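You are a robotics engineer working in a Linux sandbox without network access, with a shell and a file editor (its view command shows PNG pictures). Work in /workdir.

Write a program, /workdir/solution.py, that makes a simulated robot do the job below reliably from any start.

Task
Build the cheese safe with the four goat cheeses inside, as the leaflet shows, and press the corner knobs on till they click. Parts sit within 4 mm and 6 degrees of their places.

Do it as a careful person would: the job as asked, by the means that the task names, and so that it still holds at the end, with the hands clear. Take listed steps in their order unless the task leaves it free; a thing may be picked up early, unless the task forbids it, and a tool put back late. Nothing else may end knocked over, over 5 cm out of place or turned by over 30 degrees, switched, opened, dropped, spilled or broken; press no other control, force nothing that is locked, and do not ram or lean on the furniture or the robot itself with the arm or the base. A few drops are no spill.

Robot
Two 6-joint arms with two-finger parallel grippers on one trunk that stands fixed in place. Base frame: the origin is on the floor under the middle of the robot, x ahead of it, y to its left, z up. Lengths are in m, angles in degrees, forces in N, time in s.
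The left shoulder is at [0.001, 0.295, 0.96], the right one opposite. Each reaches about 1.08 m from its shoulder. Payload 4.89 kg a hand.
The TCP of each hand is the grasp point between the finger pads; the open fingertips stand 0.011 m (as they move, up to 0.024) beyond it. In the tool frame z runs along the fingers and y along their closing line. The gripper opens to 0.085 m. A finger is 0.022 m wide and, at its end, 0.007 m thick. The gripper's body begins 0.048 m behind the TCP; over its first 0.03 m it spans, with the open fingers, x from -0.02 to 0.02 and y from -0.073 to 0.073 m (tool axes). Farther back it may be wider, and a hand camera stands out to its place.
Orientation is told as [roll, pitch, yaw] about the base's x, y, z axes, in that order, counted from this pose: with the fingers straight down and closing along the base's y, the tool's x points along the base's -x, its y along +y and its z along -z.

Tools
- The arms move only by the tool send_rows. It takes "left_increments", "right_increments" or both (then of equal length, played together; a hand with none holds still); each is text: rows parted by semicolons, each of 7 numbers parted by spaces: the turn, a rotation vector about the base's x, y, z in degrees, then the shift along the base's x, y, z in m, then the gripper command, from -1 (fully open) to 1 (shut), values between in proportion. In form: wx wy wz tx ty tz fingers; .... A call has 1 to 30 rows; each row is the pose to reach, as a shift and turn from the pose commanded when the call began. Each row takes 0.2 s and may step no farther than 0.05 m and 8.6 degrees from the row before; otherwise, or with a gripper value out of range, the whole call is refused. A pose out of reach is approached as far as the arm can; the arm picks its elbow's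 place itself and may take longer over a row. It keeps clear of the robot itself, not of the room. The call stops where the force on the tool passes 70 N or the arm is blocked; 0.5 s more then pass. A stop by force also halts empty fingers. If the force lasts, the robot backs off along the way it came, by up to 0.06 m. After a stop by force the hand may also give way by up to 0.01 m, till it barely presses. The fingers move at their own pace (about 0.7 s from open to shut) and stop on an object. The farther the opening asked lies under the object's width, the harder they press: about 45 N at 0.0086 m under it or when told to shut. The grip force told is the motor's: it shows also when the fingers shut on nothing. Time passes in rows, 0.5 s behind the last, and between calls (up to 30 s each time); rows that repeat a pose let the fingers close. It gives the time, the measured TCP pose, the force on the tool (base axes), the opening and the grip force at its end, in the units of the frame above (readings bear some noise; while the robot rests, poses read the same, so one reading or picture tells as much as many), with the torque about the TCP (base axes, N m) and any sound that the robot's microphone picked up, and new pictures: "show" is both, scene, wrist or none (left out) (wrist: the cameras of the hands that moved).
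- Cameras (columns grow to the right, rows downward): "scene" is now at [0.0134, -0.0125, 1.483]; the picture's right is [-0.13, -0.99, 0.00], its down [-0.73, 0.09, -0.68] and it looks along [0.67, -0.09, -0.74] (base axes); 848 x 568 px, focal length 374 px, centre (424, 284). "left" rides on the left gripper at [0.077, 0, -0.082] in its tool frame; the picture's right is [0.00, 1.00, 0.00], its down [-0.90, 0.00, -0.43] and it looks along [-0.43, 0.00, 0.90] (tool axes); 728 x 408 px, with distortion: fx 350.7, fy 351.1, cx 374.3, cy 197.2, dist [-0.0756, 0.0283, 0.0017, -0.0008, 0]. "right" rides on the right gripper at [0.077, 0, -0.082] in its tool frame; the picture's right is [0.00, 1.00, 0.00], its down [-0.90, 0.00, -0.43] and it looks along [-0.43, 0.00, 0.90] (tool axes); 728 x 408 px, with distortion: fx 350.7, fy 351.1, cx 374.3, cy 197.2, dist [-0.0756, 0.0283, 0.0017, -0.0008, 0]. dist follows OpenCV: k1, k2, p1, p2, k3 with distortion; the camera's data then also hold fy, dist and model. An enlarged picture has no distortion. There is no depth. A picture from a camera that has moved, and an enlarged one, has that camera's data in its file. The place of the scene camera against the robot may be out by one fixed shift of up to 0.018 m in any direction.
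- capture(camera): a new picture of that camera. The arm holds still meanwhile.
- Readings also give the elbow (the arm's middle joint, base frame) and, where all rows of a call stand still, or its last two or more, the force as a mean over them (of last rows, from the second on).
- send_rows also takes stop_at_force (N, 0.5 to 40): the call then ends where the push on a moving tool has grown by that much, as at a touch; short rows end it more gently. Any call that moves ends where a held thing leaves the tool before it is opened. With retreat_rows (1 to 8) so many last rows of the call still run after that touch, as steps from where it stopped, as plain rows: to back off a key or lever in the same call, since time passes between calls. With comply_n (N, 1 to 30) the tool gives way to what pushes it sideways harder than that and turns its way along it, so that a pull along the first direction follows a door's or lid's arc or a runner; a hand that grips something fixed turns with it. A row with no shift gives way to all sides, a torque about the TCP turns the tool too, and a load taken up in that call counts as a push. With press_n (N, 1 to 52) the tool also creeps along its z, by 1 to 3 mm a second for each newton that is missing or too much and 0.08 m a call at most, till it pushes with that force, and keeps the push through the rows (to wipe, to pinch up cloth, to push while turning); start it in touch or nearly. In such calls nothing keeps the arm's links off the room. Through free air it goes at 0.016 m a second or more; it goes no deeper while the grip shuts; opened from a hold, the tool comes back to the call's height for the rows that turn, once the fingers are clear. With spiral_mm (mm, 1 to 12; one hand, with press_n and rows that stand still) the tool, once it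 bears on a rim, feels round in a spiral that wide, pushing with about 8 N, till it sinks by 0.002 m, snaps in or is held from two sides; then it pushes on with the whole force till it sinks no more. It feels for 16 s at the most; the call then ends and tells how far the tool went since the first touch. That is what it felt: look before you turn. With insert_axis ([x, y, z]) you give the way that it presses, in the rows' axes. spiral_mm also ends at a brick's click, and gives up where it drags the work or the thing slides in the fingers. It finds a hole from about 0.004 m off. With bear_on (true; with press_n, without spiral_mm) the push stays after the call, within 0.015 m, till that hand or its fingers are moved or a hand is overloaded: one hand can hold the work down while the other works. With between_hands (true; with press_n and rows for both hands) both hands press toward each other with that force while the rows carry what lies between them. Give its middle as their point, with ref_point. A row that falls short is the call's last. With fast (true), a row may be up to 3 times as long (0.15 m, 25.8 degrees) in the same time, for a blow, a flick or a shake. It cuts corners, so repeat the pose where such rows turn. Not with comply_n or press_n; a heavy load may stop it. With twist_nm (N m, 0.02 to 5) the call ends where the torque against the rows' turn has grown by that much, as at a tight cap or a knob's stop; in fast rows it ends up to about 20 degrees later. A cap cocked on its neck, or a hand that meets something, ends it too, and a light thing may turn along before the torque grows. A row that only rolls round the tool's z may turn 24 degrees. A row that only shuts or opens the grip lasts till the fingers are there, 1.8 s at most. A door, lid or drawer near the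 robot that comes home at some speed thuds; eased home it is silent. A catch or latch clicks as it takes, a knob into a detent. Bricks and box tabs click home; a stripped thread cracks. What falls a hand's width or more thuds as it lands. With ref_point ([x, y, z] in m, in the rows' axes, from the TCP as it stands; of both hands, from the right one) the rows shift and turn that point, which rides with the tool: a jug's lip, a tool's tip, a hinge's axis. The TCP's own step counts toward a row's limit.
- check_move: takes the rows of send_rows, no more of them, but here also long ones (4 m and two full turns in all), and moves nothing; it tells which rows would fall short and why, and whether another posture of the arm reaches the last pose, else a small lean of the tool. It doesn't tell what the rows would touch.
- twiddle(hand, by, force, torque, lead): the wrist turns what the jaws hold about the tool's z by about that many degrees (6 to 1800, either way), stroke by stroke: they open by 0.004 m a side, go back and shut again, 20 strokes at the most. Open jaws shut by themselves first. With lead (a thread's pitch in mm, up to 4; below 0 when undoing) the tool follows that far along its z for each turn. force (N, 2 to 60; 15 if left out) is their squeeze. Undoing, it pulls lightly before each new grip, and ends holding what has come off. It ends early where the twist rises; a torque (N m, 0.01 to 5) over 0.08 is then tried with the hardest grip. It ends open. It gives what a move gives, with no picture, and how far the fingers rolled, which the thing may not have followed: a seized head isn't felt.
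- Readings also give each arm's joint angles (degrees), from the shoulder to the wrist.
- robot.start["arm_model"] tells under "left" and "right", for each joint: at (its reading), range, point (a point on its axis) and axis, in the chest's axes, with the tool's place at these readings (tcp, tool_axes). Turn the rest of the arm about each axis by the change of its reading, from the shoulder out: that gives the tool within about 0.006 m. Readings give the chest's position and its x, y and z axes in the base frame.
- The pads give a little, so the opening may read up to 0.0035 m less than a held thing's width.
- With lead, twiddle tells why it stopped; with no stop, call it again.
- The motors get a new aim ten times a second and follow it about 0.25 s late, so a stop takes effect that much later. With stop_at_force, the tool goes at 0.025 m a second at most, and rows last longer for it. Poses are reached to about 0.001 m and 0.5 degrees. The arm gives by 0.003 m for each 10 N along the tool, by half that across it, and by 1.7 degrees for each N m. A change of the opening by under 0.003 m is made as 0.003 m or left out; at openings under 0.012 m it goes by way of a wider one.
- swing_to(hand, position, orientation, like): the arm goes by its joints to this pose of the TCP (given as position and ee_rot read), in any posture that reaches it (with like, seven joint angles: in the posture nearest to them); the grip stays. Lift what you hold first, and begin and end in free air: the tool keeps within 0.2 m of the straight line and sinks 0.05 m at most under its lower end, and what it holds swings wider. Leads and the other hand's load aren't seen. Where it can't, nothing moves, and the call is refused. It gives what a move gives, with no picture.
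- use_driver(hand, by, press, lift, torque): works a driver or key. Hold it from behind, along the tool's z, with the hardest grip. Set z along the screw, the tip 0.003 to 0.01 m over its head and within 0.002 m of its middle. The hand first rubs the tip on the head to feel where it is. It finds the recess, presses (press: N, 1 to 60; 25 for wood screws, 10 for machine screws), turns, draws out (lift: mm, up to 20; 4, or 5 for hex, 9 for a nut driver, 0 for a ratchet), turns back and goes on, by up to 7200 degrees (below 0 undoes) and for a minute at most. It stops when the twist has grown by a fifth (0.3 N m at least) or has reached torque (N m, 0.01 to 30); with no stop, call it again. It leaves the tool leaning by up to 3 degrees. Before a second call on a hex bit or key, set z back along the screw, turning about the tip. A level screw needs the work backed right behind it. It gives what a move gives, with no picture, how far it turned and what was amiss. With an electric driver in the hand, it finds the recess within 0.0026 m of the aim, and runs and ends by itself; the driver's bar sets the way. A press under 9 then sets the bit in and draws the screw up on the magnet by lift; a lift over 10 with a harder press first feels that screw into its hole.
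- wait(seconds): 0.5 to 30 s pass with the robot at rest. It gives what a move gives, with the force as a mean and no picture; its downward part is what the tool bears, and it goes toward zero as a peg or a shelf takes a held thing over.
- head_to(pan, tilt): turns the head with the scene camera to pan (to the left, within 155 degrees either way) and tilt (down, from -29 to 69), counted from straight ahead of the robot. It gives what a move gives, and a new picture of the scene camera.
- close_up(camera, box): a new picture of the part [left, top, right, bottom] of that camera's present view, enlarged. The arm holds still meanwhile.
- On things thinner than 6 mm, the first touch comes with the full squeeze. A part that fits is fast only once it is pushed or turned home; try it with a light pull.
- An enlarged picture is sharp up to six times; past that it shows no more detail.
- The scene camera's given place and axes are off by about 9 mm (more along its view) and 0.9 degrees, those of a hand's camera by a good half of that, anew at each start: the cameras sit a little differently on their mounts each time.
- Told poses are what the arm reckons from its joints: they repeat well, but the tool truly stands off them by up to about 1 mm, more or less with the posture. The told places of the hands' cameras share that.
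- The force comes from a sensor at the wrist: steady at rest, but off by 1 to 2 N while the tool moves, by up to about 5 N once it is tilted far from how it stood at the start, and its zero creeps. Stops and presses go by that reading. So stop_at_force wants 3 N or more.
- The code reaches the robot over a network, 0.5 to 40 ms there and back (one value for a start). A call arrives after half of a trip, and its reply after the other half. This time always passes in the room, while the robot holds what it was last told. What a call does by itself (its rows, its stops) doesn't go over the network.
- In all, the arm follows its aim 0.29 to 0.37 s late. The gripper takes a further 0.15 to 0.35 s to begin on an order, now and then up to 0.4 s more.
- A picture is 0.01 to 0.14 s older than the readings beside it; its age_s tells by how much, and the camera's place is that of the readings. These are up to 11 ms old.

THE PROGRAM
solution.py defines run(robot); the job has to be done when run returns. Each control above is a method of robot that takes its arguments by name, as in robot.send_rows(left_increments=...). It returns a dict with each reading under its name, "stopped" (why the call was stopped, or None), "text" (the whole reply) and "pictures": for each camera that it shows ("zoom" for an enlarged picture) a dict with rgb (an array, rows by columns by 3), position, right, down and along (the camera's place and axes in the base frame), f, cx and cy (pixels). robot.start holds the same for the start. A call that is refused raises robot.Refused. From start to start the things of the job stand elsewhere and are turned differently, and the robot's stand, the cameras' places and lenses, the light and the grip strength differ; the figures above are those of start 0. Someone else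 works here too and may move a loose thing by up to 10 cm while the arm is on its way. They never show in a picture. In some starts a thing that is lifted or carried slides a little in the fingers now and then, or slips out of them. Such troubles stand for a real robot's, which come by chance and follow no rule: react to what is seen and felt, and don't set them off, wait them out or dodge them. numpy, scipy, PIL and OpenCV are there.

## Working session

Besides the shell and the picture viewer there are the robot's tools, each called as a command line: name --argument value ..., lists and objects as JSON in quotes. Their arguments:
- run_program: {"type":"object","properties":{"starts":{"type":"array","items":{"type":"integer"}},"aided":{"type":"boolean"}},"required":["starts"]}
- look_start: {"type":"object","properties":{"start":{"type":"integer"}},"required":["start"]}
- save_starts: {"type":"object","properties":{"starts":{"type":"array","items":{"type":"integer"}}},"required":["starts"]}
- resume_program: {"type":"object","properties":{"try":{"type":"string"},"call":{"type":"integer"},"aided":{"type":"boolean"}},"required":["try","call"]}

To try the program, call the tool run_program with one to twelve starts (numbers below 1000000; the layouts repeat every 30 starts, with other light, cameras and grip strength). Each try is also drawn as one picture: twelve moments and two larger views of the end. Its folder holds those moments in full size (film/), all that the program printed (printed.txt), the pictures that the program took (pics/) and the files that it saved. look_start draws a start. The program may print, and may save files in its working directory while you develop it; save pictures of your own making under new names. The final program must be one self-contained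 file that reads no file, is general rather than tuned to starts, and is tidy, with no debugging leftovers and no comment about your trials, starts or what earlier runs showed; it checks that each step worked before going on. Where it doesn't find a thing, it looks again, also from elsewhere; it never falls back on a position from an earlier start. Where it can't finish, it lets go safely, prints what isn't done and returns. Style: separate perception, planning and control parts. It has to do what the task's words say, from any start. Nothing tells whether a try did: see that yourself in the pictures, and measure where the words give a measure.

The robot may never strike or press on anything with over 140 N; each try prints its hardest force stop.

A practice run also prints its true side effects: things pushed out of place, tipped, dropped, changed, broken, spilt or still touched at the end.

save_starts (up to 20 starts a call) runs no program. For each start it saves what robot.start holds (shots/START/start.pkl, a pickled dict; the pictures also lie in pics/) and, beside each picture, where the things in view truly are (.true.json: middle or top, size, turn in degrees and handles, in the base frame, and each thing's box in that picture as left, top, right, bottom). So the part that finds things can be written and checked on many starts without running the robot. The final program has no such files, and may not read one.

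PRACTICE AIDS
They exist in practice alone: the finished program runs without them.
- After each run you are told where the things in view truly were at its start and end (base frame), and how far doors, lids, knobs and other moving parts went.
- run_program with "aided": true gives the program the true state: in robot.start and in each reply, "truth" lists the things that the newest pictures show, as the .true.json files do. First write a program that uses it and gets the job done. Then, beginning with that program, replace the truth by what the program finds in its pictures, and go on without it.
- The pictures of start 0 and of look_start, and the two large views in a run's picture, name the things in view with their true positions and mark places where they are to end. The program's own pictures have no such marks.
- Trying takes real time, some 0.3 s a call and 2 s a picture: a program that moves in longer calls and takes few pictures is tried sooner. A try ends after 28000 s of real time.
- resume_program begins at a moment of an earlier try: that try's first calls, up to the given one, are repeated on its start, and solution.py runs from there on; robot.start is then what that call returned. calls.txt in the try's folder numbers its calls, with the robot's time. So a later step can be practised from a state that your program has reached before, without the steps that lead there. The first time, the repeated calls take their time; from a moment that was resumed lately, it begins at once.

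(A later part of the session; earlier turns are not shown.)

```bash
cd /workdir && cat src/42_rescue.py src/38_world.py
```

```text
def gaps_to(shape, pose, tools, opening):
    """How near the hand comes to a body in each of the tool's poses."""
    body, skin = Obstacles([(shape, pose)]), hand(opening).skin
    return np.concatenate([body.gaps(apply_each(some, skin), 0.02).min(axis=-1)
                           for some in np.array_split(tools, len(tools) // 1000 + 1)])


@functools.lru_cache(maxsize=None)
def catches(kind):
    """The grips for a fallen part, their slants, their approaches, and how unsafe each is."""
    catch, tip, options = kind.catch, fingertip(kind.hold.width), []
    slants = [(about(tip * Z, skew * X) @ shift(offset * Y), abs(skew) + 8000 * abs(offset))
              for skew in catch.skews for offset in catch.offsets]
    for place, lean, depth in itertools.product(catch.places, catch.leans, catch.depths):
        grip = backed_off(place @ leaning(0, lean), tip - depth)
        lever = np.linalg.norm(place[:3, 3] - kind.shape.centre)
        unsafety = 6000 * (catch.depths[0] - depth) + 300 * lever + (0 if kind.stand else 2 * max(abs(lean) - 60, 0))
        options += [(grip, slant, approach(kind, grip, slant), unsafety + risk) for slant, risk in slants]
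    columns = [np.array(column) for column in zip(*options)]
    fitting = gaps_to(kind.body, np.eye(4), columns[2], catch.opening).min(axis=1) > 0
    return [column[fitting] for column in columns]


TAKING_WAY = 0.07  # the straight way on which the other hand comes and goes


def wide_opening(kind):
    return kind.hold.width + 0.035


@functools.lru_cache(maxsize=None)
def side_grips(kind):
    """The grips, level or from a little above, with which the other hand leaves the top of a part free."""
    tools = np.array([backed_off(place @ leaning(0, lean), fingertip(kind.hold.width) - kind.catch.depths[0])
                      for place in kind.catch.places for lean in kind.catch.leans])
    usual, leans = grips(kind)
    room = [gaps_to(hand(kind.hold.opening), grip, tools, kind.hold.width) for grip in usual[:, leans == 0][:, 0]]
    camera_below = tools[:, 2, 0] < 0
    return tools[camera_below & (np.abs(lean_of(tools) - 75) < 16) & (np.median(room, axis=0) > 0.012)]


@functools.lru_cache(maxsize=None)
def attitudes():
    """The tool spun and leant in all ways, up to nearly level."""
    leans = [0 * X, *(lean * axis for lean in (20, 40, 60, 80) for axis in circle(1, 0, sides=12))]
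    return np.array([turn(lean) @ leaning(spin, 0) for lean in leans for spin in range(0, 360, 20)])


NEIGHBOURS = np.array(list(itertools.product((-1, 0, 1), repeat=3)))


def flood(start, tolls):
    """For each cell of a grid, the length of the shortest way from the start, with the tolls on it."""
    lengths = np.full(tolls.shape, 1e9)
    lengths[start] = 0
    strides = np.linalg.norm(NEIGHBOURS, axis=1).reshape(3, 3, 3)
    for _ in range(max(tolls.shape)):
        lengths = np.minimum(lengths, ndimage.grey_erosion(lengths, structure=-strides) + tolls)
    return lengths


def downhill(lengths, cell):
    """The indices of the cells on the way from this one back to the start of the flood."""
    cells = [cell]
    while lengths[tuple(cells[-1])] > 0:
        around = (cells[-1] + NEIGHBOURS).clip(0, np.subtract(lengths.shape, 1))
        around = around[lengths[tuple(around.T)] < lengths[tuple(cells[-1])]]
        cells.append(around[np.argmin(lengths[tuple(around.T)] + np.linalg.norm(around - cells[-1], axis=1))])
    return tuple(np.transpose(cells))


class Rescue(Planner):
    """Plans how a fallen part gets upright again.

    A squat part is put down on the board the right way up. A tall one is given to the other hand, which holds it
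    upright to be taken anew. A panel that lies flat is first dragged out over the edge of the board.
    """

    DRAG_OPENING = 0.06

    def __init__(self, kinematics, helper_kinematics, world):
        super().__init__(kinematics, world)
        self.helper = Planner(helper_kinematics, world)

    def catch(self, part, pose):
        """The best job that takes a part as it lies at the pose and lets it be set upright, or None."""
        kind, world = part.kind, self.world
        tools, slants, ways, unsafety = catches(kind)
        looks, entries, closings = np.moveaxis(pose @ ways, 1, 0)
        costs = unsafety + 0.5 * lean_of(closings) + self.strain([closings, looks, raised(closings, 0.08)], 61)
        costs += self.distrust(closings)
        ground, bodies = Obstacles([world.ground]), Obstacles([world.leaflet, *world.bodies(part), *world.helper])
        skin = hand(kind.catch.opening).skin
        for stage, points in ((closings, skin), (closings, hand(kind.hold.width).skin), (entries, skin)):
            self.add_crowding(costs, stage, points, ground, 0.002, least=0.0003)
        for stage, wanted in ((closings, 0.008), (entries, 0.008), (looks, 0.014)):
            self.add_crowding(costs, stage, skin, bodies, wanted, least=0.001)
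        note("catches", kind.name, int(np.sum(costs < self.IMPOSSIBLE)), costs.min())
        for index in np.argsort(costs)[:min(np.sum(costs < self.IMPOSSIBLE), 30)]:
            job = Job(part, tools[index], slant=slants[index])
            if (self.meeting(job) if kind.stand else self.rest(job)) is not None:
                note("catch", job, costs[index], closings[index])
                return job
        return None

    def removal(self, part):
        """A job that takes a knob like a ball, to put it down in the open as it lies; or None."""
        upright = shift(part.middle) @ inverse(KNOB.catch.places[0])
        job = self.catch(part, upright) if part.kind is KNOB else None
        return job and replace(job, grip=inverse(part.pose) @ upright @ job.grip, seat=inverse(upright) @ part.pose)

    def rest(self, job):
        """The pose in which the part in hand is best put down, or None."""
        if not job.part.views:
            return job.part.pose
        return self.easiest(job, *(self.free_stands(job) if job.kind.stand else self.clear_places(job)))

    def any_rest(self, job):
        """A pose on a bare spot in which the part hangs under the upright hand, or None."""
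        return self.easiest(job, *self.clear_places(replace(job, seat=DOWN @ inverse(job.grip))))

    def easiest(self, job, poses, costs):
        """Of these poses with their costs, that in which the part in hand is best let go; or None."""
        kind, world = job.kind, self.world
        if not len(poses):
            return None
        tools = poses @ job.grip
        costs += self.strain([tools, backed_off(tools, stand_off(kind)), raised(tools, 0.03)], 61)
        costs += 0.2 * lean_of(tools) + 0.05 * np.abs(self.kinematics.solve(tools)[1])
        costs[np.argsort(costs)[400:]] = self.IMPOSSIBLE
        bodies = Obstacles([world.leaflet, *world.bodies(job.part)])
        for stage in (tools, backed_off(tools, stand_off(kind))):
            self.add_crowding(costs, stage, hand(job.opening).skin, bodies, 0.02, least=0.005)
        return poses[costs.argmin()] if costs.min() < self.IMPOSSIBLE else None

    def free_stands(self, job):
        """The poses of the part in hand in the empty stands of its kind, and their costs."""
        kind, world = job.kind, self.world
        stands = [stand for stand in world.stands if stand.kind is kind and not any(
            world.stands_in(other, stand) for other in world.loose if other is not job.part)]
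        poses = [stand.pose @ turn(angle * Z) for stand in stands for angle in range(0, 360, kind.lookalike)]
        return np.array(poses), np.zeros(len(poses))

    def clear_places(self, job):
        """Poses on bare spots of the board from which the part in hand comes to rest if let go, and their costs."""
        kind, board, bodies = job.kind, self.world.board, Obstacles(self.world.bodies(job.part))
        spots = replace(board, pitch=0.03).grid().reshape(-1, 3)
        inside = -box(board.xs, board.ys, (-1, 1)).gap(apply(inverse(board.pose), spots))
        room = np.minimum(bodies.gaps(spots + 0.005 * Z, 0.2), inside) - kind.half_width
        costs = 100 * np.linalg.norm(spots - job.part.middle, axis=1) - 1500 * np.minimum(room, 0.06)
        best = [index for index in np.argsort(costs)[:16] if room[index] > 0.005]
        options, lying = [], frame(job.seat[:3, :3], (0, 0, 0))
        for tilt in (0, 10, -10, 20, -20, 30, -30):
            pose = turn(tilt * (lying @ job.grip)[:3, 1]) @ lying
            part_low = apply(pose, kind.body.corners)[:, 2].min()
            hand_low = apply(pose @ job.grip, hand(kind.hold.width).corners)[:, 2].min()
            fall = max(part_low - hand_low, 0)
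            pose = shift((fall - part_low) * Z - kind.body.middle(pose) * (X + Y)) @ pose
            options += [(shift(spots[index]) @ turn(spin * Z) @ pose, costs[index] + 3 * abs(tilt) + 4000 * fall)
                        for index in best for spin in range(0, 360, 20) if fall < 0.008]
        options = [option for option in options if bodies.gaps(apply(option[0], kind.body.corners), 0.01).min() > 0.004]
        return np.array([pose for pose, _ in options]), np.array([cost for _, cost in options])

    def meeting_place(self):
        """A point high over that end of the board which is on the other arm's side."""
        board = self.world.board
        return apply(board.pose, (board.xs[0] + 0.14, np.mean(board.ys), 0.29))

    def meeting(self, job):
        """The part's pose and the other hand's grip for handing over the part in hand, or None."""
        kind, takes = job.kind, side_grips(job.kind)
        giving = [(kind.hold.width, job.grip, backed_off(takes, length), wide_opening(kind))
                  for length in (0, 0.03, 0.06)]
        leaving = [(job.opening, backed_off(job.grip, length), takes, kind.hold.width) for length in (0, 0.03)]
        room = np.min([gaps_to(hand(opening), *stage) for opening, *stage in giving + leaving], axis=0)
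        takes, room = takes[room > 0.006], room[room > 0.006]
        if not len(takes):
            return None
        poses = attitudes() @ inverse(job.grip)
        poses[:, :3, 3] = self.meeting_place() - poses[:, :3, :3] @ kind.shape.centre
        givers, takers = poses @ job.grip, poses[:, None] @ takes
        costs = self.ease(self, givers)[:, None] + self.ease(self.helper, takers) + 3000 * (0.02 - room)
        costs += self.helper.distrust(takers)
        costs += 0.3 * np.abs(lean_of(takers) - 70) + (0.3 * lean_of(givers) + 0.1 * tilt_of(poses))[:, None]
        obstacles = self.obstacles(job.part)
        for flat in np.argsort(costs, axis=None)[:min(np.sum(costs < self.IMPOSSIBLE), 60)]:
            i, j = np.unravel_index(flat, costs.shape)
            arm = self.obstacles(job.part, self.kinematics.bodies(givers[i], kind.hold.width)[1:])
            coming = np.array([takers[i, j], backed_off(takers[i, j], TAKING_WAY)])
            if (self.helper.clearance(coming, hand(wide_opening(kind)).skin, arm).min() > 0.015
                    and self.clearance(givers[i:i + 1], job.skin(), obstacles).min() > 0.015):
                note("meeting", costs[i, j], room[j], lean_of(givers[i]), lean_of(takers[i, j]), takes[j][:3, 3])
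                return poses[i], takes[j]
        return None

    @staticmethod
    def ease(planner, tools):
        """How bad each pose is for an arm that is to move about there."""
        spins = planner.kinematics.solve(tools)[1]
        return planner.strain([tools, backed_off(tools, TAKING_WAY)], 101) + 0.1 * np.abs(spins)

    def showing(self, job, here, first_arm):
        """The other hand's route to where it holds its part about upright at the meeting place, or None."""
        upright = [shift(self.meeting_place() - job.kind.shape.centre) @ turn(yaw * Z) @ job.grip
                   for yaw in range(0, 360, 15)]
        tools = np.array([tool @ turn(roll * Z) for tool in upright for roll in (0, 14, -14)])
        costs = self.ease(self.helper, tools) + 5 * tilt_of(tools @ inverse(job.grip))
        costs += [angle_between(tool[:3, 2], here[:3, 2]) for tool in tools]
        self.helper.add_crowding(costs, tools, job.skin(), self.obstacles(job.part), 0.025, least=0.01)
        best = tools[np.argsort(costs)[:min(np.sum(costs < self.IMPOSSIBLE), 10)]]
        return next(filter(None, (self.helper.carry_route(job, here, tool, first_arm) for tool in best)), None)

    def drag(self, part):
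        """The tool's poses that drag a flat panel to where it can be caught, and its pose there; or None."""
        kind, board = part.kind, self.world.board
        if not kind.gauze or abs(part.pose[2, 1]) < 0.99 or not 0 < part.middle[2] - board.pose[2, 3] < 0.012:
            return None
        bodies = Obstacles([self.world.leaflet, *self.world.bodies(part)])
        middle = apply(inverse(board.pose), part.middle)
        xs, ys = (np.arange(round(100 * (low - at)), round(100 * (high - at))) / 100
                  for (low, high), at in zip((board.xs, board.ys), middle))
        angles = np.arange(-90, 91, 7.5)
        moves = np.tile([about(part.middle, angle * Z) for angle in angles], (len(xs), len(ys), 1, 1, 1))
        moves[..., :3, 3] += xs[:, None, None, None] * board.pose[:3, 0] + ys[:, None, None] * board.pose[:3, 1]
        rim = kind.body.skin[(kind.body.skin[:, 1] > 0.003) & (kind.gauze.gap(kind.body.skin * (X + Z)) > 0.005)]
        gaps = bodies.gaps(apply_each(moves @ part.pose, rim), 0.01).min(axis=-1)
        corners = apply_each(inverse(board.pose) @ moves @ part.pose, kind.body.corners)
        overhangs = box(board.xs, board.ys, (-1, 1)).gap(corners).max(axis=-1)
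        start = tuple(np.abs(values).argmin() for values in (xs, ys, angles))
        tolls = 1e5 * (0.01 - gaps) ** 2 + self.IMPOSSIBLE * (gaps < min(gaps[start] - 0.002, 0.001))
        lengths = flood(start, tolls + 1000 * np.maximum(overhangs - 0.03, 0))
        askew = (angles + yaw_of(inverse(board.pose) @ part.pose) + 45) % 90 - 45
        goals = np.argwhere((np.abs(overhangs - 0.027) < 0.005) & (np.abs(askew) <= 3.75) & (lengths < self.IMPOSSIBLE))
        on_top = backed_off(shift(part.middle + 0.002 * Z) @ attitudes()[:18], fingertip(self.DRAG_OPENING))
        for goal in sorted(map(tuple, goals), key=lambda goal: lengths[goal])[:60:2]:
            tools = moves[downhill(lengths, goal)][::-1, None] @ on_top
            room = self.clearance(tools, hand(self.DRAG_OPENING).skin, bodies).min(axis=0)
            if room.max() > 0.005 and self.catch(part, moves[goal] @ part.pose):
                best = np.argmax(room - 1e-5 * np.abs(self.kinematics.solve(tools[0])[1]))
                return tools[:, best], moves[goal] @ part.pose
        return None


@dataclass(eq=False)
class Part:
    kind: Kind
    pose: np.ndarray
    views: tuple = ()  # once it has fallen: the views that show how it lies

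    @property
    def middle(self):
        return self.kind.shape.middle(self.pose)


@functools.lru_cache(maxsize=None)
def skeleton(posts, roofed):
    """The floor with the posts in the given slots, and perhaps the roof: what the safe is measured by."""
    pieces = [POST.shape.moved(POST.slots[slot]) for slot in posts]
    return sum(pieces + [ROOF.shape.moved(ROOF.slots[0])] * roofed, FLOOR.shape)


class World:
    """What is known of the table: the board, the safe so far, and the parts that are still loose."""

    BOARD_THICKNESS = 0.012
    STRAY = 0.12  # how far around its last place a thing is looked for
    BACKDROP = Shape([Solid([(x, y, z) for x in (-0.6, 0.6)
                             for y, z in ((0, 0), (0.05, 0.28), (0.3, 0.28), (0.3, 0))])])

    def __init__(self, board):
        self.set_board(board)
        self.built = []     # (kind, slot) of each part in the safe
        self.proud = set()  # the slots whose knobs may not be pressed home
        self.loose = []
        self.stands = []    # a Part for each stand, of the kind that it is for
        self.helper = []    # the bodies of the other arm while it holds a part
        self.palette = None
        self.last_seen = board.pose  # the pose of the part that was lost last

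    def set_board(self, board):
        """Takes the table as endless."""
        table, slab = block(1.5, 1.5, -0.1, -self.BOARD_THICKNESS), box(board.xs, board.ys, (-0.1, 0))
        self.board, self.floor, self.ground = board, board.pose.copy(), (Shape([table, slab]), board.pose)

    @property
    def leaflet(self):
        """The body that the leaflet stands in: all behind the board, or behind a part that has fallen there."""
        backs = [apply(inverse(self.board.pose) @ part.pose, part.kind.body.corners)[:, 1].max() + 0.01
                 for part in self.loose if part.views]
        return self.BACKDROP, self.board.pose @ shift(max([self.board.ys[1], *backs]) * Y)

    def free_slots(self, kind):
        return [slot for slot in range(len(kind.slots)) if (kind, slot) not in self.built]

    def loose_parts(self, kind):
        return [part for part in self.loose if part.kind is kind]

    def missing(self, kind):
        return len(self.free_slots(kind)) - len(self.loose_parts(kind))

    def lose(self, part, under=None):
        """Counts a part as missing, since it was at its place or fell from under a pose."""
        self.loose = [other for other in self.loose if other is not part]
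        self.last_seen = part.pose if under is None else at_height(under, self.board.pose)

    def unknown(self):
        """The room over the board in which a missing part may stand, as a list of bodies."""
        heights = [kind.height for kind in LEAFLET_STEPS if self.missing(kind)]
        room = self.board.widened(0.1, 0)
        return [(Shape([box(room.xs, room.ys, (0, max(heights)))]), room.pose)] if heights else []

    def skeleton(self):
        return skeleton(tuple(sorted(slot for kind, slot in self.built if kind is POST)), (ROOF, 0) in self.built)

    def contents(self):
        """The bodies in the safe that don't belong to its skeleton."""
        return [(kind.body, self.floor @ kind.slots[slot]) for kind, slot in self.built
                if kind not in (POST, ROOF)]

    def around(self, without=None):
        """The bodies around the safe, save for one part and the stand that it is in."""
        stands = [stand for stand in self.stands if without is None or not self.stands_in(without, stand)]
        return ([(part.kind.body, part.pose) for part in self.loose if part is not without]
                + [(stand.kind.stand, stand.pose) for stand in stands])

    @staticmethod
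    def stands_in(part, stand):
        return part.kind is stand.kind and distance(part.pose, stand.pose) < 0.02 and tilt_of(part.pose) < 10

    def bodies(self, without=None):
        """All bodies on the board, save for a loose part or a (kind, slot) in the safe."""
        built = [(kind.body, self.floor @ kind.slots[slot]) for kind, slot in self.built if (kind, slot) != without]
        return [(FLOOR.body, self.floor), *built, *self.around(without if isinstance(without, Part) else None)]

    def scenery(self):
        """All that the cameras are known to show, as (sort, shape, pose)."""
        board, table = self.board, self.board.widened(0.13, 0.012)
        parts = [Part(FLOOR, self.floor), *self.loose,
                 *(Part(kind, self.floor @ kind.slots[slot]) for kind, slot in self.built)]
        return [("board", Shape([box(board.xs, board.ys, (-self.BOARD_THICKNESS, 0))]), board.pose),
                ("table", Shape([box(table.xs, table.ys, (-0.03, -self.BOARD_THICKNESS))]), board.pose),
                *(("stand", stand.kind.stand, stand.pose) for stand in self.stands),
                *(("gauze", part.kind.gauze, part.pose) for part in parts if part.kind.gauze),
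                *((part.kind, part.kind.shape, part.pose) for part in parts)]

    def align(self, views):
        sights = [(self.skeleton(), self.floor, [*self.contents(), *self.around()]),
                  *((part.kind.shape, part.pose, self.bodies(part)) for part in self.loose)]
        for view in views:
            align(view, sights)

    def find(self, kind, count, views, area, witnesses, without=None):
        others = [(shape, pose) for shape, pose in self.bodies(without) if shape is not kind.stand]
        return find(kind, count, views, area, others, witnesses)

    def search(self, kind, views):
        """Adds the parts of a kind that are still missing and stand on the board."""
        for fit in self.find(kind, self.missing(kind), views, self.board.widened(0.1, 0.05), 2):
            self.loose.append(Part(kind, fit.pose))
            if kind.stand:
                self.stands.append(Part(kind, fit.pose))

    def suspects(self, kind, views):
        """Where a missing part may lie by these views, the likeliest first."""
        area = self.board.widened(0.16, 0.07, pitch=0.004)
        if kind not in self.palette.chances:
            return [Part(kind, fit.pose) for fit in self.find(kind, 1, views, area, 1)]
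        volume = Volume(kind, views, self.scenery(), self.palette, area, (-0.014, 0.22))
        fits = [measure_stray(kind, guess, views[-6:], self.bodies(), self.ground, self.last_seen)
                for guess in volume.guesses(3)]
        note("suspects", fits, kind, self)
        fits.sort(key=lambda fit: -fit.quality)
        return [Part(kind, fit.pose) for fit in fits if fit.quality > 0.45 and self.has_room(kind, fit.pose)]

    def has_room(self, kind, pose, without=None):
        """Whether a part at this pose is neither sunk in something nor the double of a known one."""
        bodies = self.bodies(without)
        doubles = (shape is kind.body and np.linalg.norm(shape.middle(other) - shape.middle(pose)) < 0.01
                   for shape, other in bodies)
        return not any(doubles) and not overlaps(kind, pose, [self.ground, *bodies], 0.006)

    def notice_knocks(self, kind, views):
        """Follows the parts that a falling one has pushed askew in their stands; of its kind, they may be gone."""
        for part in [part for part in self.loose if part.kind.stand and not part.views]:
            fit = measure_freely(part.kind, part.pose, views, self.bodies(part), 0.003)
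            note("knock", part.kind.name, fit.quality, fit.length, tilt_of(fit.pose))
            if fit.witnesses(150) >= 2 and fit.quality > 0.75 and 2 < tilt_of(fit.pose) < 10:
                part.pose = fit.pose
            elif part.kind is kind and fit.length > 1000 and fit.quality < 0.45:
                self.loose.remove(part)

    def measure_fallen(self, part, views, origin):
        """Fits a fallen part in these views and its earlier ones; returns how many of these bear it out."""
        kind, others = part.kind, [*self.bodies(part), *self.helper]
        part.views = (*(view for view in part.views if view not in views), *views)[-4:]
        rough = measure_stray(kind, part.pose, part.views, others, self.ground, origin)
        fit = measure_freely(kind, rough.pose, views, others, 0.001)
        note("fallen", part, rough, fit, self)
        part.pose = settled(kind, fit.pose, part.pose)
        return fit.witnesses(40) if fit.convincing and self.has_room(kind, part.pose, part) else 0

    def find_near(self, part, views):
        area = Area(part.pose, (-self.STRAY, self.STRAY), (-self.STRAY, self.STRAY))
        return self.find(part.kind, 1, views, area, 1, part)

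    def measure_loose(self, part, view):
        """Fits a loose part anew and tells whether it is there. If it isn't, it counts as missing."""
        found = self.measure_fallen(part, [view], part.pose) if part.views else self.measure_standing(part, view)
        if not found:
            self.lose(part)
        return found

    def measure_standing(self, part, view):
        """Fits a part that stands, also round about in case it was moved, and tells whether it is there."""
        fit = measure_surely(part.kind, part.pose, [view], self.bodies(part))
        if fit.quality < max(0.8, part.kind.clear):
            fit = max([fit, *self.find_near(part, [view])], key=lambda fit: fit.quality)
        note("loose", part.kind.name, fit, part.pose)
        turned_round = part.kind is FRONT and turn_between(part.pose, fit.pose) > 60
        if not fit.convincing or fit.quality < part.kind.clear or turned_round:
            return False
        part.pose = fit.pose
        return True

    def notice_moves(self, views, without):
        """Follows those other loose parts that the views show elsewhere now; tells whether there were any."""
        moved = False
        for part in self.loose:
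            if part is without or part.kind.stand or part.views:
                continue
            fit = measure(part.kind, part.pose, views, self.bodies(part), 0.002)
            if fit.length > 4000 * part.kind.shape.radius and fit.quality < 0.45:
                found = self.find_near(part, views)
                note("gone", part.kind.name, fit.quality, fit.length, [fit.quality for fit in found])
                if found and found[0].quality > 0.75:
                    part.pose, moved = found[0].pose, True
        return moved

    def read_label(self, views):
        """Turns the loose front panel the way that its label shows; tells whether the views show that."""
        for part in self.loose_parts(FRONT):
            poses = part.pose, part.pose @ turn(180 * Z)
            evidence = [label_evidence(pose, views, self.bodies(part)) for pose in poses]
            note("label", evidence)
            part.pose = poses[np.argmax(evidence)]
            return max(evidence) > 0.05
        return False

    def take_stock(self, kind, floor, views):
        """Checks the slots of a kind against the views. A part that is off its place counts as loose."""
        spread = (0.003, 0.003, 0.0015, 0.5, 0.5, 2 * bool(kind.symmetry))
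        for slot, seat in enumerate(kind.slots):
            filled = (kind, slot) in self.built
            if not filled and not self.missing(kind):
                continue
            fit = fit_shape(kind.shape, floor @ seat, views, spread, self.bodies((kind, slot)),
                            reaches=(0.006, 0.003, 0.0015, 0.001))
            note("placed", kind.name, fit, floor @ seat, slot)
            if fit.length < 3000 * kind.shape.radius or 0.4 < fit.quality < 0.7:
                continue
            rotation, vector = difference(floor @ seat, fit.pose)
            if kind is KNOB and (vector[2] > 0.002 or not filled) and fit.convincing:
                self.proud.add(slot)
                vector[2] = 0
            self.built = [entry for entry in self.built if entry != (kind, slot)]
            if fit.convincing and np.linalg.norm(vector) < 0.003 and np.linalg.norm(rotation) < 4:
                self.built.append((kind, slot))
            elif fit.convincing:
                self.loose.append(Part(kind, levelled(fit.pose)))
            elif filled:
                self.last_seen = floor @ seat

    def measure_safe(self, views, taken_up=None, held=()):
        """Fits the safe, also round about in case it was moved.

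        The pose's slight tilt is the wrist's, and holds for these views alone.
        """

        def fitted(guess, doubt, reaches):
            moved = guess @ inverse(self.floor)
            others = [*((shape, moved @ pose) for shape, pose in self.contents()),
                      *self.around(taken_up), *held]
            return fit_shape(self.skeleton(), guess, views, (doubt, doubt, 0.0007, 0.25, 0.25, 250 * doubt), others,
                             reaches=reaches)

        fit = fitted(self.floor, 0.002, (0.004, 0.002, 0.001))
        if fit.quality < 0.7:
            kind, level = (FLOOR, 0) if self.free_slots(ROOF) else (ROOF, WALL_TOP)
            area = Area(self.floor @ shift(level * Z), (-self.STRAY, self.STRAY), (-self.STRAY, self.STRAY))
            for _, pose in spot(kind, views, area, 5):
                quarter = 90 * (yaw_of(inverse(self.floor) @ pose) > 45)
                found = fitted(pose @ shift(-level * Z) @ turn(-quarter * Z), 0.006, (0.012, 0.006, 0.003, 0.001))
                if found.length > 300 and found.quality > max(fit.quality + 0.1, 0.7):
                    fit = found
        if fit.convincing:
            self.floor = levelled(fit.pose)
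            self.floor[2, 3] = self.board.pose[2, 3]
        return fit


def measure_held(kind, grip, tool, views, others):
    """Fits the part in the hand, which may have slid along the pads or turned between them."""
    guess = tool @ inverse(grip)
    upward = guess[:3, 2]
    closing = unit(np.cross(upward, np.cross(tool[:3, 1], upward)))
    pads = frame(np.column_stack([np.cross(closing, upward), closing, upward]),
                 apply(tool, (fingertip(kind.hold.width) - kind.hold.depth) * Z))
    twist = 0.5 if kind.symmetry else 0

    def fitted(along, down, swing):
        slid = pads @ shift((along, 0, -down)) @ turn(swing * Y) @ inverse(pads)
        return fit_shape(kind.shape, slid @ guess, views, (0.0012, 0.0005, 0.0008, 0.25, 0.6, twist), others,
                         axes=slid @ pads, reaches=(0.003, 0.0015, 0.001, 0.0006))

    firm = fitted(0, 0, 0)
    if firm.quality > 0.87:
        return firm
    starts = [*itertools.product((0,), (0, 0.004, 0.008, 0.012), (-6, -3, 0, 3, 6)),
              *itertools.product((-0.013, -0.008, -0.004, 0.004, 0.008, 0.013), (0, 0.005), (0,))]
    slipped = max((fitted(*start) for start in starts), key=lambda fit: fit.quality)
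    return slipped if slipped.quality > firm.quality + 0.06 else firm
```

```bash
cd /workdir && cat src/00_head.py src/10_geom.py src/20_kit.py
```

```text
"""Builds the cheese safe of the leaflet with the right arm; the left one helps to set fallen parts upright.

The program has four parts: geometry (the shapes of the kit and of the hand), perception (finding
and measuring things in pictures), planning (grasps and collision-free paths) and control (moving
the arm and carrying out the leaflet's steps). Lengths are in metres, angles in degrees, forces in
newtons; a pose is a 4 x 4 matrix in the base frame unless its name says otherwise.
"""

import collections
import contextlib
import copy
import functools
import itertools
import re
from dataclasses import dataclass, field, replace

import cv2
import numpy as np
from scipy import ndimage
from scipy.optimize import linear_sum_assignment
from scipy.spatial import ConvexHull
from scipy.spatial.transform import Rotation

# ======================================================================================
# Geometry
# ======================================================================================

X, Y, Z = np.eye(3)


def unit(vector):
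    return vector / np.maximum(np.linalg.norm(vector, axis=-1, keepdims=True), 1e-12)


def dot(first, second):
    return (first * second).sum(axis=-1)


def frame(rotation, position):
    result = np.eye(4)
    result[:3, :3] = rotation
    result[:3, 3] = position
    return result


def shift(vector):
    return frame(np.eye(3), vector)


def turn(rotation_vector):
    return frame(Rotation.from_rotvec(rotation_vector, degrees=True).as_matrix(), (0, 0, 0))


def rigid(pose):
    """The pose without the rounding errors that repeated products would blow up."""
    return frame(Rotation.from_matrix(pose[:3, :3]).as_matrix(), pose[:3, 3])


def inverse(pose):
    return frame(pose[:3, :3].T, -pose[:3, :3].T @ pose[:3, 3])


def apply(pose, points):
    return np.asarray(points) @ pose[:3, :3].T + pose[:3, 3]


def apply_each(poses, points):
    return points @ poses[..., :3, :3].swapaxes(-1, -2) + poses[..., None, :3, 3]


def difference(start, end):
    """The turn and the shift, both about the base's axes, that lead from one pose to another."""
    rotation = Rotation.from_matrix(end[:3, :3] @ start[:3, :3].T)
    return rotation.as_rotvec(degrees=True), end[:3, 3] - start[:3, 3]


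def displaced(pose, rotation_vector, vector):
    return frame(turn(rotation_vector)[:3, :3] @ pose[:3, :3], pose[:3, 3] + vector)


def raised(pose, height):
    return shift(height * Z) @ pose


def at_height(pose, other):
    return raised(pose, other[2, 3] - pose[2, 3])


def yaw_of(pose):
    return np.degrees(np.arctan2(pose[1, 0], pose[0, 0]))


def levelled(pose):
    return shift(pose[:3, 3]) @ turn(yaw_of(pose) * Z)


def distance(first, second):
    return np.linalg.norm(first[:3, 3] - second[:3, 3])


def angle_between(first, second):
    return np.degrees(np.arccos(np.clip(unit(first) @ unit(second), -1, 1)))


def turn_between(first, second):
    return np.linalg.norm(difference(first, second)[0])


def tilt_of(pose):
    return np.degrees(np.arccos(pose[..., 2, 2].clip(-1, 1)))


def about(point, rotation_vector):
    return shift(point) @ turn(rotation_vector) @ shift(-np.asarray(point))


class Solid:
    """The convex hull of some points."""

    def __init__(self, points):
        hull = ConvexHull(points)
        self.corners = hull.points[hull.vertices]
        self.triangles = hull.points[hull.simplices]
        self.planes = np.unique(hull.equations.round(7), axis=0)
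        self.centre = self.corners.mean(axis=0)
        self.radius = np.linalg.norm(self.corners - self.centre, axis=1).max()
        normals = hull.equations[:, :3]
        self.edges = np.array([
            [*hull.points[np.delete(hull.simplices[face], corner)], normals[face], normals[other]]
            for face in range(len(normals)) for corner, other in enumerate(hull.neighbors[face])
            if other > face and normals[face] @ normals[other] < 0.9999])

    def gap(self, points):
        """How far points lie outside (a lower bound; negative inside)."""
        return (points @ self.planes[:, :3].T + self.planes[:, 3]).max(axis=-1)

    def hides(self, points, eye, inset):
        """Whether the solid, shrunk by inset, stands between each point and the eye."""
        height = points @ self.planes[:, :3].T + self.planes[:, 3] + inset
        rate = (eye - points) @ self.planes[:, :3].T
        crossing = -height / np.where(np.abs(rate) < 1e-12, 1e-12, rate)
        enter = np.where(rate < 0, crossing, 0).max(axis=1).clip(0)
        return enter < np.where(rate >= 0, crossing, 1).min(axis=1).clip(max=1)


def box(xs, ys, zs):
    return Solid(list(itertools.product(xs, ys, zs)))


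def block(half_x, half_y, bottom, top):
    return box((-half_x, half_x), (-half_y, half_y), (bottom, top))


def circle(radius, height, centre=(0, 0), sides=32):
    angles = np.arange(sides) * 2 * np.pi / sides
    return np.c_[centre[0] + radius * np.cos(angles), centre[1] + radius * np.sin(angles),
                 np.full(sides, height)]


def square(half, height, centre=(0, 0)):
    return np.array([[centre[0] + a * half, centre[1] + b * half, height]
                     for a, b in ((1, 1), (-1, 1), (-1, -1), (1, -1))])


def turned_solid(*profile, sides=32):
    """A convex solid of revolution from (radius, height) pairs."""
    return Solid(np.vstack([circle(radius, height, sides=sides) for radius, height in profile]))


def peg(radius, bottom, top):
    return turned_solid((radius, bottom), (radius, top), sides=16)


class Shape:
    """A union of solids, with marks (closed lines) on faces that look up."""

    PIECE = 0.002

    def __init__(self, solids, marks=()):
        self.solids = solids
        self.marks = marks
        self.corners = np.vstack([solid.corners for solid in solids])
        self.centre = (self.corners.min(axis=0) + self.corners.max(axis=0)) / 2
        self.radius = np.linalg.norm(self.corners - self.centre, axis=1).max()

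    def gap(self, points):
        return np.min([solid.gap(points) for solid in self.solids], axis=0)

    def middle(self, pose):
        return apply(pose, self.centre)

    def moved(self, pose):
        return Shape([Solid(apply(pose, solid.corners)) for solid in self.solids],
                     [apply(pose, mark) for mark in self.marks])

    def __add__(self, other):
        return Shape([*self.solids, *other.solids], [*self.marks, *other.marks])

    def skin(self):
        """Points all over the surface, corners first; the larger a solid, the wider apart."""
        points = []
        for solid in self.solids:
            pitch = np.clip(solid.radius / 3, 0.006, 0.014)
            shares = np.linspace(0, 1, int(4 * solid.radius / pitch) + 2)
            weights = np.array([[a, b, 1 - a - b] for a in shares for b in shares if a + b < 1.0001])
            cloud = np.vstack([solid.corners, (weights @ solid.triangles).reshape(-1, 3)])
            first = np.unique(np.round(cloud / pitch), axis=0, return_index=True)[1]
            points.append(cloud[np.union1d(first, np.arange(len(solid.corners)))])
        return np.vstack(points)

    def core(self):
        """Some points that lie evenly spread in the shape."""
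        points = np.random.default_rng(0).uniform(self.corners.min(axis=0), self.corners.max(axis=0), (4000, 3))
        return points[self.gap(points) < -0.001][:80]

    def _cut(self, edges):
        pieces = []
        for start, end, first, second in edges:
            count = int(np.ceil(np.linalg.norm(end - start) / self.PIECE))
            knots = np.linspace(start, end, count + 1)
            pieces += [[a, b, first, second] for a, b in zip(knots, knots[1:])]
        return np.array(pieces).reshape(-1, 4, 3)

    def pieces(self):
        """Short pieces of the union's edges and marks: two ends and two face normals each."""
        pieces = self._cut(np.vstack([solid.edges for solid in self.solids]))
        middle, first, second = pieces[:, :2].mean(axis=1), pieces[:, 2], pieces[:, 3]
        beside = [self.gap(middle + 1e-4 * unit(way)) < 0
                  for way in (first - 0.5 * second, second - 0.5 * first, first + second)]
        real = (beside[0] == beside[1]) & ~beside[2]
        lines = [[a, b, Z, Z] for mark in self.marks for a, b in zip(mark, np.roll(mark, 1, axis=0))]
        return np.vstack([pieces[real], self._cut(lines)])

    def sharp(self):
        cosine = np.einsum("ij,ij->i", self.pieces[:, 2], self.pieces[:, 3])
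        return (cosine < 0.8) | (cosine > 0.99999)

    def outline(self, eye):
        """The ends of the pieces that show as lines from the eye, given in the shape's frame."""
        facing = np.einsum("ij,ikj->ik", eye - self.pieces[:, 0], self.pieces[:, 2:]) > 0
        shown = (facing[:, 0] != facing[:, 1]) | (facing[:, 0] & self.sharp)
        return self.pieces[shown, 0], self.pieces[shown, 1]

    def hides(self, points, eye, inset):
        hidden = np.zeros(len(points), bool)
        sight = unit(points - eye)
        for solid in self.solids:
            toward = solid.centre - eye
            near = (toward @ toward - (sight @ toward) ** 2 < (solid.radius - inset) ** 2) & ~hidden
            if near.any():
                hidden[near] = solid.hides(points[near], eye, inset)
        return hidden


@dataclass(frozen=True)
class Hold:
    """How the fingers take a part. Heights count from the part's underside."""

    height: float   # middle of the stretch that the pads close on
    depth: float    # how far the fingertips reach past that
    lowest: float   # no fingertip goes lower
    width: float    # the part's width between the pads
    opening: float  # the opening to come and go with
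    step: float     # degrees between the directions in which the fingers may close
    leans: tuple    # how far the fingers may lean about that line, toward the camera's side and from it
    squeeze: float = None  # the grip force for a soft part; others get the full grip


@dataclass(frozen=True)
class Catch:
    """How the fingers can take a part that has fallen."""

    opening: float         # the opening to come with
    places: tuple          # poses on the part; the fingers come down their z and close along their y
    leans: tuple           # how far the fingers may lean about that y
    depths: tuple          # how far the fingertips may reach past a place, the best first
    skews: tuple = (0,)    # how far the pads may slant to the faces until the part is lifted
    offsets: tuple = (0,)  # how far the part may lie off their middle until they close


@dataclass(frozen=True, eq=False)
class Kind:
    """A sort of part. Its frame lies in the middle of its underside, with z up."""

    name: str
    shape: Shape         # as the cameras see it
    body: Shape          # a simpler form, to keep clear of
    contrasts: tuple     # (upright solid, height, tone): how a section stands out from around it
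    symmetry: float      # it is the same after this turn; 0 if it is round
    slots: tuple = ()    # its places in the safe, in the floor's frame
    hold: Hold = None
    catch: Catch = None
    lookalike: float = 0  # it looks much the same after this turn
    echoes: tuple = ()   # and after these shifts
    flips: tuple = ()    # and from afar, once it has fallen, after these turns about its middle
    clear: float = 0.65  # with less of its outline on edges than this, it may have fallen over
    gauze: Shape = None
    stand: Shape = None  # what props it up on the board
    travel: float = 0    # the way from where it can first touch the safe to its place
    force: float = 4     # the push with which it is put in
    press: float = 18    # the push that takes it home where it sticks
    aside: float = 0     # how far off its place it is held for the camera to see past it

    @property
    def half_width(self):
        return np.abs(self.body.corners[:, :2]).max()

    @property
    def height(self):
        return self.body.corners[:, 2].max()


LIGHTER, BROWNER = (0.12, 0, 0), (-0.3, 0.25, -0.25)
YELLOWER, GREYER = (0, 0.1, 0), (0, -0.1, 0)
GREENER, REDDER = (0, 0, 0.15), (0, 0, -0.5)

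CORNERS = ((-1, -1), (1, -1), (1, 1), (-1, 1))
POST_PITCH = 0.075
FLOOR_TOP, SLATE_TOP, RACK_TOP, WALL_TOP, ROOF_TOP, PIN_TOP = 0.03, 0.0305, 0.0415, 0.147, 0.157, 0.168


def on_each_side(offset):
    """A place at the front of the safe, and the same at its right, back and left."""
    return tuple(turn(angle * Z) @ shift(offset) for angle in (0, 90, 180, 270))


def in_each_corner(pitch, height):
    return tuple(shift((a * pitch, b * pitch, height)) for a, b in CORNERS)


def spun(heights, step):
    return tuple(shift(height * Z) @ turn(spin * Z) for height in heights for spin in range(0, 360, step))


def either_way(least, most):
    return tuple(lean for lean in range(-most, most + 1, 15) if abs(lean) >= least)


def describe_floor():
    plate, slate = block(0.095, 0.095, 0, FLOOR_TOP), block(0.063, 0.063, FLOOR_TOP, SLATE_TOP)
    holes = [square(0.0061, FLOOR_TOP, (a * POST_PITCH, b * POST_PITCH)) for a, b in CORNERS]
    return Kind("floor", Shape([plate], [square(0.063, SLATE_TOP), *holes]), Shape([plate]),
                ((plate, FLOOR_TOP, YELLOWER), (slate, SLATE_TOP, GREYER)), symmetry=90)


def describe_rack():
    slats = [box((-0.062, 0.062), (y - 0.0055, y + 0.0055), (0.007, 0.011))
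             for y in np.linspace(-0.0565, 0.0565, 8)]
    handle = [turned_solid((0.006, 0.011), (0.006, 0.05)),
              turned_solid((0.006, 0.05), (0.008, 0.057), (0.008, 0.0666), (0.004, 0.069))]
    grate = block(0.062, 0.062, 0, 0.011)
    return Kind("rack", Shape(slats + handle), Shape([grate, peg(0.008, 0.011, 0.069)]),
                ((grate, 0.011, YELLOWER),), symmetry=180, lookalike=90, slots=(shift(SLATE_TOP * Z),),
                echoes=(0.016 * Y, -0.016 * Y), flips=(90 * Z,),
                hold=Hold(0.062, 0.012, 0.02, 0.016, 0.04, 15, (-30, 30)),
                catch=Catch(0.03, spun((0.061,), 15), either_way(0, 90), (0.01,)))


def describe_cheese():
    wheel = turned_solid((0.0232, 0), (0.025, 0.005), (0.025, 0.017), (0.0235, 0.0213), (0.0231, 0.0218),
                         (0.0225, 0.022))
    return Kind("cheese", Shape([wheel]), Shape([peg(0.025, 0, 0.022)]), ((wheel, 0.018, LIGHTER),),
                symmetry=0, slots=in_each_corner(0.033, RACK_TOP), force=3, clear=0.75,
                hold=Hold(0.012, 0.008, 0.004, 0.0496, 0.062, 15, (-45, 45), squeeze=6),
                catch=Catch(0.06, spun((0.011,), 15), either_way(0, 90), (0.008, 0.003)))


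def describe_post():
    """The grooves face +x and +y."""
    span = (0.019, 0.136)
    column = [box((-0.01, 0.005), (-0.01, 0.005), span), box((0.005, 0.01), (-0.01, -0.004), span),
              box((-0.01, -0.004), (0.005, 0.01), span), box((0.004, 0.01), (0.004, 0.01), span)]
    tenon = Solid(np.vstack([square(0.0045, 0), square(0.006, 0.003), square(0.006, 0.019)]))
    pin = turned_solid((0.004, 0.136), (0.004, 0.154), (0.00225, 0.157))
    shaft, socket = block(0.01, 0.01, *span), block(0.015, 0.015, 0, 0.016)
    return Kind("post", Shape([*column, tenon, pin]), Shape([shaft, tenon, peg(0.004, 0.136, 0.157)]),
                ((socket, 0.004, BROWNER), (socket, 0.014, BROWNER),
                 (shaft, 0.03, LIGHTER), (shaft, 0.08, YELLOWER), (shaft, 0.134, LIGHTER)),
                symmetry=360, lookalike=90, slots=on_each_side((-POST_PITCH, -POST_PITCH, 0.011)),
                echoes=tuple(step * 0.01 * Z for step in (-2, -1, 1, 2)), flips=(180 * X, 90 * Z, 180 * Z, 270 * Z),
                hold=Hold(0.122, 0.013, 0.03, 0.02, 0.036, 90, (-30, 30)),
                catch=Catch(0.032, spun(np.linspace(0.028, 0.127, 12), 90), either_way(30, 150),
                            (0.008, 0.003, -0.002, -0.0055), (0, 15, -15), (0, 0.004, -0.004)),
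                stand=Shape([socket]), travel=0.019, force=8)


def describe_panel(name, tone, slots, symmetry, trim=()):
    """The panel runs along x, and -y is its outer side."""
    rails = [block(0.056, 0.0035, 0, 0.012), block(0.056, 0.0035, 0.105, 0.117)]
    stiles = [Solid([[side * x, face * (0.0035 - bevel), z] for face in (-1, 1)
                     for z, bevel in ((0, 0.0015), (0.003, 0), (0.114, 0), (0.117, 0.0015))
                     for x in (0.056, 0.0693 - bevel)]) for side in (-1, 1)]
    clips = [box((x - 0.01, x + 0.01), (-0.01, 0.01), (0, 0.013)) for x in (-0.05, 0.05)]
    joints = [np.array([(x, -0.003, 0.117), (x, 0.003, 0.117)]) for x in (-0.056, 0.056)]
    sheet = block(0.0693, 0.0035, 0, 0.117)
    edges = tuple(shift(0.0585 * Z) @ turn(side * Y) @ shift((along, 0, out - 0.006)) @ turn(spin * Z)
                  for side, out in ((0, 0.0585), (90, 0.0693), (180, 0.0585), (270, 0.0693))
                  for along in (-0.04, -0.02, 0, 0.02, 0.04) for spin in (0, 180))
    return Kind(name, Shape([*rails, *stiles, *trim], joints), Shape([sheet, *trim]),
                ((sheet, 0.007, tone), (sheet, 0.112, tone), *((stile, 0.06, tone) for stile in stiles)),
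                symmetry, slots, lookalike=180,
                echoes=tuple(step * 0.0045 * X for step in (-3, -2, -1, 1, 2, 3)),
                flips=(180 * X, 180 * Y, 180 * Z, 90 * Y), gauze=Shape([block(0.056, 0.0005, 0.012, 0.105)]),
                hold=Hold(0.111, 0.012, 0.03, 0.007, 0.026, 180, (-25, 25)), stand=Shape(clips),
                catch=Catch(0.022, edges, either_way(0, 45), (0.012, 0.007, 0.003, 0), (0, 18, -18, 32, -32),
                            (0, 0.004, -0.004)),
                travel=WALL_TOP - FLOOR_TOP, force=8)


def describe_roof():
    plate = block(0.095, 0.095, 0, 0.01)
    handle = [turned_solid((0.009, 0.01), (0.009, 0.02)),
              turned_solid((0.009, 0.02), (0.014, 0.024), (0.014, 0.036), (0.009, 0.04))]
    holes = [circle(0.0046, 0.01, (a * POST_PITCH, b * POST_PITCH), 16) for a, b in CORNERS]
    return Kind("roof", Shape([plate, *handle], [circle(0.015, 0.01), *holes]),
                Shape([plate, peg(0.014, 0.01, 0.04)]),
                ((plate, 0.01, YELLOWER), (handle[1], 0.032, BROWNER)), symmetry=90,
                slots=(shift(WALL_TOP * Z),), hold=Hold(0.03, 0.01, 0.014, 0.028, 0.05, 5, (-60, -30)),
                catch=Catch(0.042, spun((0.03,), 15), either_way(0, 75), (0.01, 0.005)),
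                travel=PIN_TOP - WALL_TOP, force=12, aside=0.1)


def describe_knob():
    dome = [(0.00985 * np.cos(angle), 0.012 + 0.011 * np.sin(angle))
            for angle in np.radians((0, 18, 36, 54, 72, 85))]
    cap = turned_solid((0.00985, 0), *dome)
    return Kind("knob", Shape([cap]), Shape([peg(0.01, 0, 0.023)]), ((cap, 0.011, BROWNER),),
                symmetry=0, slots=in_each_corner(POST_PITCH, ROOF_TOP),
                hold=Hold(0.008, 0.005, 0.003, 0.0197, 0.038, 15, (-25, 25)), clear=0.85,
                catch=Catch(0.032, spun((0.007,), 15), either_way(0, 120), (0.007, 0.0035, 0.002)),
                flips=(180 * X, *(angle * axis for angle in (45, 90, 135) for axis in circle(1, 0, sides=8))),
                travel=PIN_TOP - ROOF_TOP, force=12, press=38)


LABEL = box((-0.031, 0.031), (-0.0038, -0.003), (0.106, 0.116))
CATCH = box((-0.004, 0.004), (-0.0135, -0.003), (0.002, 0.01))
WALLS = on_each_side((0, -POST_PITCH, FLOOR_TOP))

FLOOR = describe_floor()
RACK = describe_rack()
CHEESE = describe_cheese()
POST = describe_post()
PANEL = describe_panel("gauze panel", GREENER, WALLS[1:], 180)
FRONT = describe_panel("front panel", REDDER, WALLS[:1], 360, (LABEL, CATCH))
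ROOF = describe_roof()
KNOB = describe_knob()
LEAFLET_STEPS = (RACK, CHEESE, POST, PANEL, FRONT, ROOF, KNOB)

DOWN = turn(180 * Y)
CAMERA_PLACE = np.array([0.077, 0, -0.082])
FULL_OPENING = 0.085
FINGER_HALF_WIDTH = 0.011


def fingertip(opening):
    """How far the fingertips stand beyond the tool's centre; they move on an arc."""
    return np.sqrt(0.0575 ** 2 - (opening / 2 - 0.0055) ** 2) - 0.033


def open_pads():
    """The pads of the open fingers as the hand's camera sees them: rubber and backing, with round ends."""
    tip, radius = 0.0103, 0.005
    side = [(FINGER_HALF_WIDTH, tip - 0.0375),
            *((FINGER_HALF_WIDTH - radius * (1 - np.cos(angle)), tip - radius * (1 - np.sin(angle)))
              for angle in np.radians((0, 30, 60, 90)))]
    return Shape([Solid([(a * x, b * (FULL_OPENING / 2 + y), z) for a in (-1, 1) for x, z in side for y in layer])
                  for b in (-1, 1) for layer in ((0, 0.0012), (0.0014, 0.0064))])


@functools.lru_cache(maxsize=None)
def fingers(opening):
    """The two fingers in the tool's frame: pad, finger, inner and outer link of each."""
    tip, inner, spread = fingertip(opening), opening / 2, opening / FULL_OPENING
    knuckle_y, knuckle_z = 0.064 + 0.009 * np.sqrt(spread), -0.064 - 0.024 * spread
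    pad = [(FINGER_HALF_WIDTH, inner + y, tip + z) for y in (0, 0.007) for z in (0, -0.0375)]
    finger = [(x, inner + y, tip + z) for x, y, z in (
        (0.008, 0.007, -0.008), (0.008, 0.013, -0.016), (0.0135, 0.001, -0.039), (0.0135, 0.013, -0.039),
        (0.0135, 0.031, -0.047), (0.0135, 0.031, -0.058), (0.0135, 0.001, -0.058))]
    inner_link = [(0.02, y, z) for y, z in (
        (inner + 0.003, tip - 0.04), (inner + 0.013, tip - 0.042), (inner + 0.013, tip - 0.05),
        (0.021, -0.08), (0.006, -0.08), (0.006, -0.072))]
    outer_link = [(0.022, y, z) for y, z in (
        (inner + 0.031, tip - 0.047), (knuckle_y, knuckle_z + 0.004), (knuckle_y, knuckle_z - 0.006),
        (0.03, -0.092), (0.02, -0.06))]
    return Shape([Solid([(a * x, side * y, z) for a in (-1, 1) for x, y, z in piece])
                  for side in (-1, 1) for piece in (pad, finger, inner_link, outer_link)])


@functools.lru_cache(maxsize=None)
def hand(opening):
    """The whole hand in the tool's frame: fingers, palm, body and camera."""
    camera = apply(shift(CAMERA_PLACE) @ turn(-25.4 * Y), block(0.022, 0.026, -0.032, 0.004).corners)
    return fingers(opening) + Shape([block(0.022, 0.04, -0.08, -0.048), peg(0.04, -0.15, -0.075), Solid(camera)])
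```

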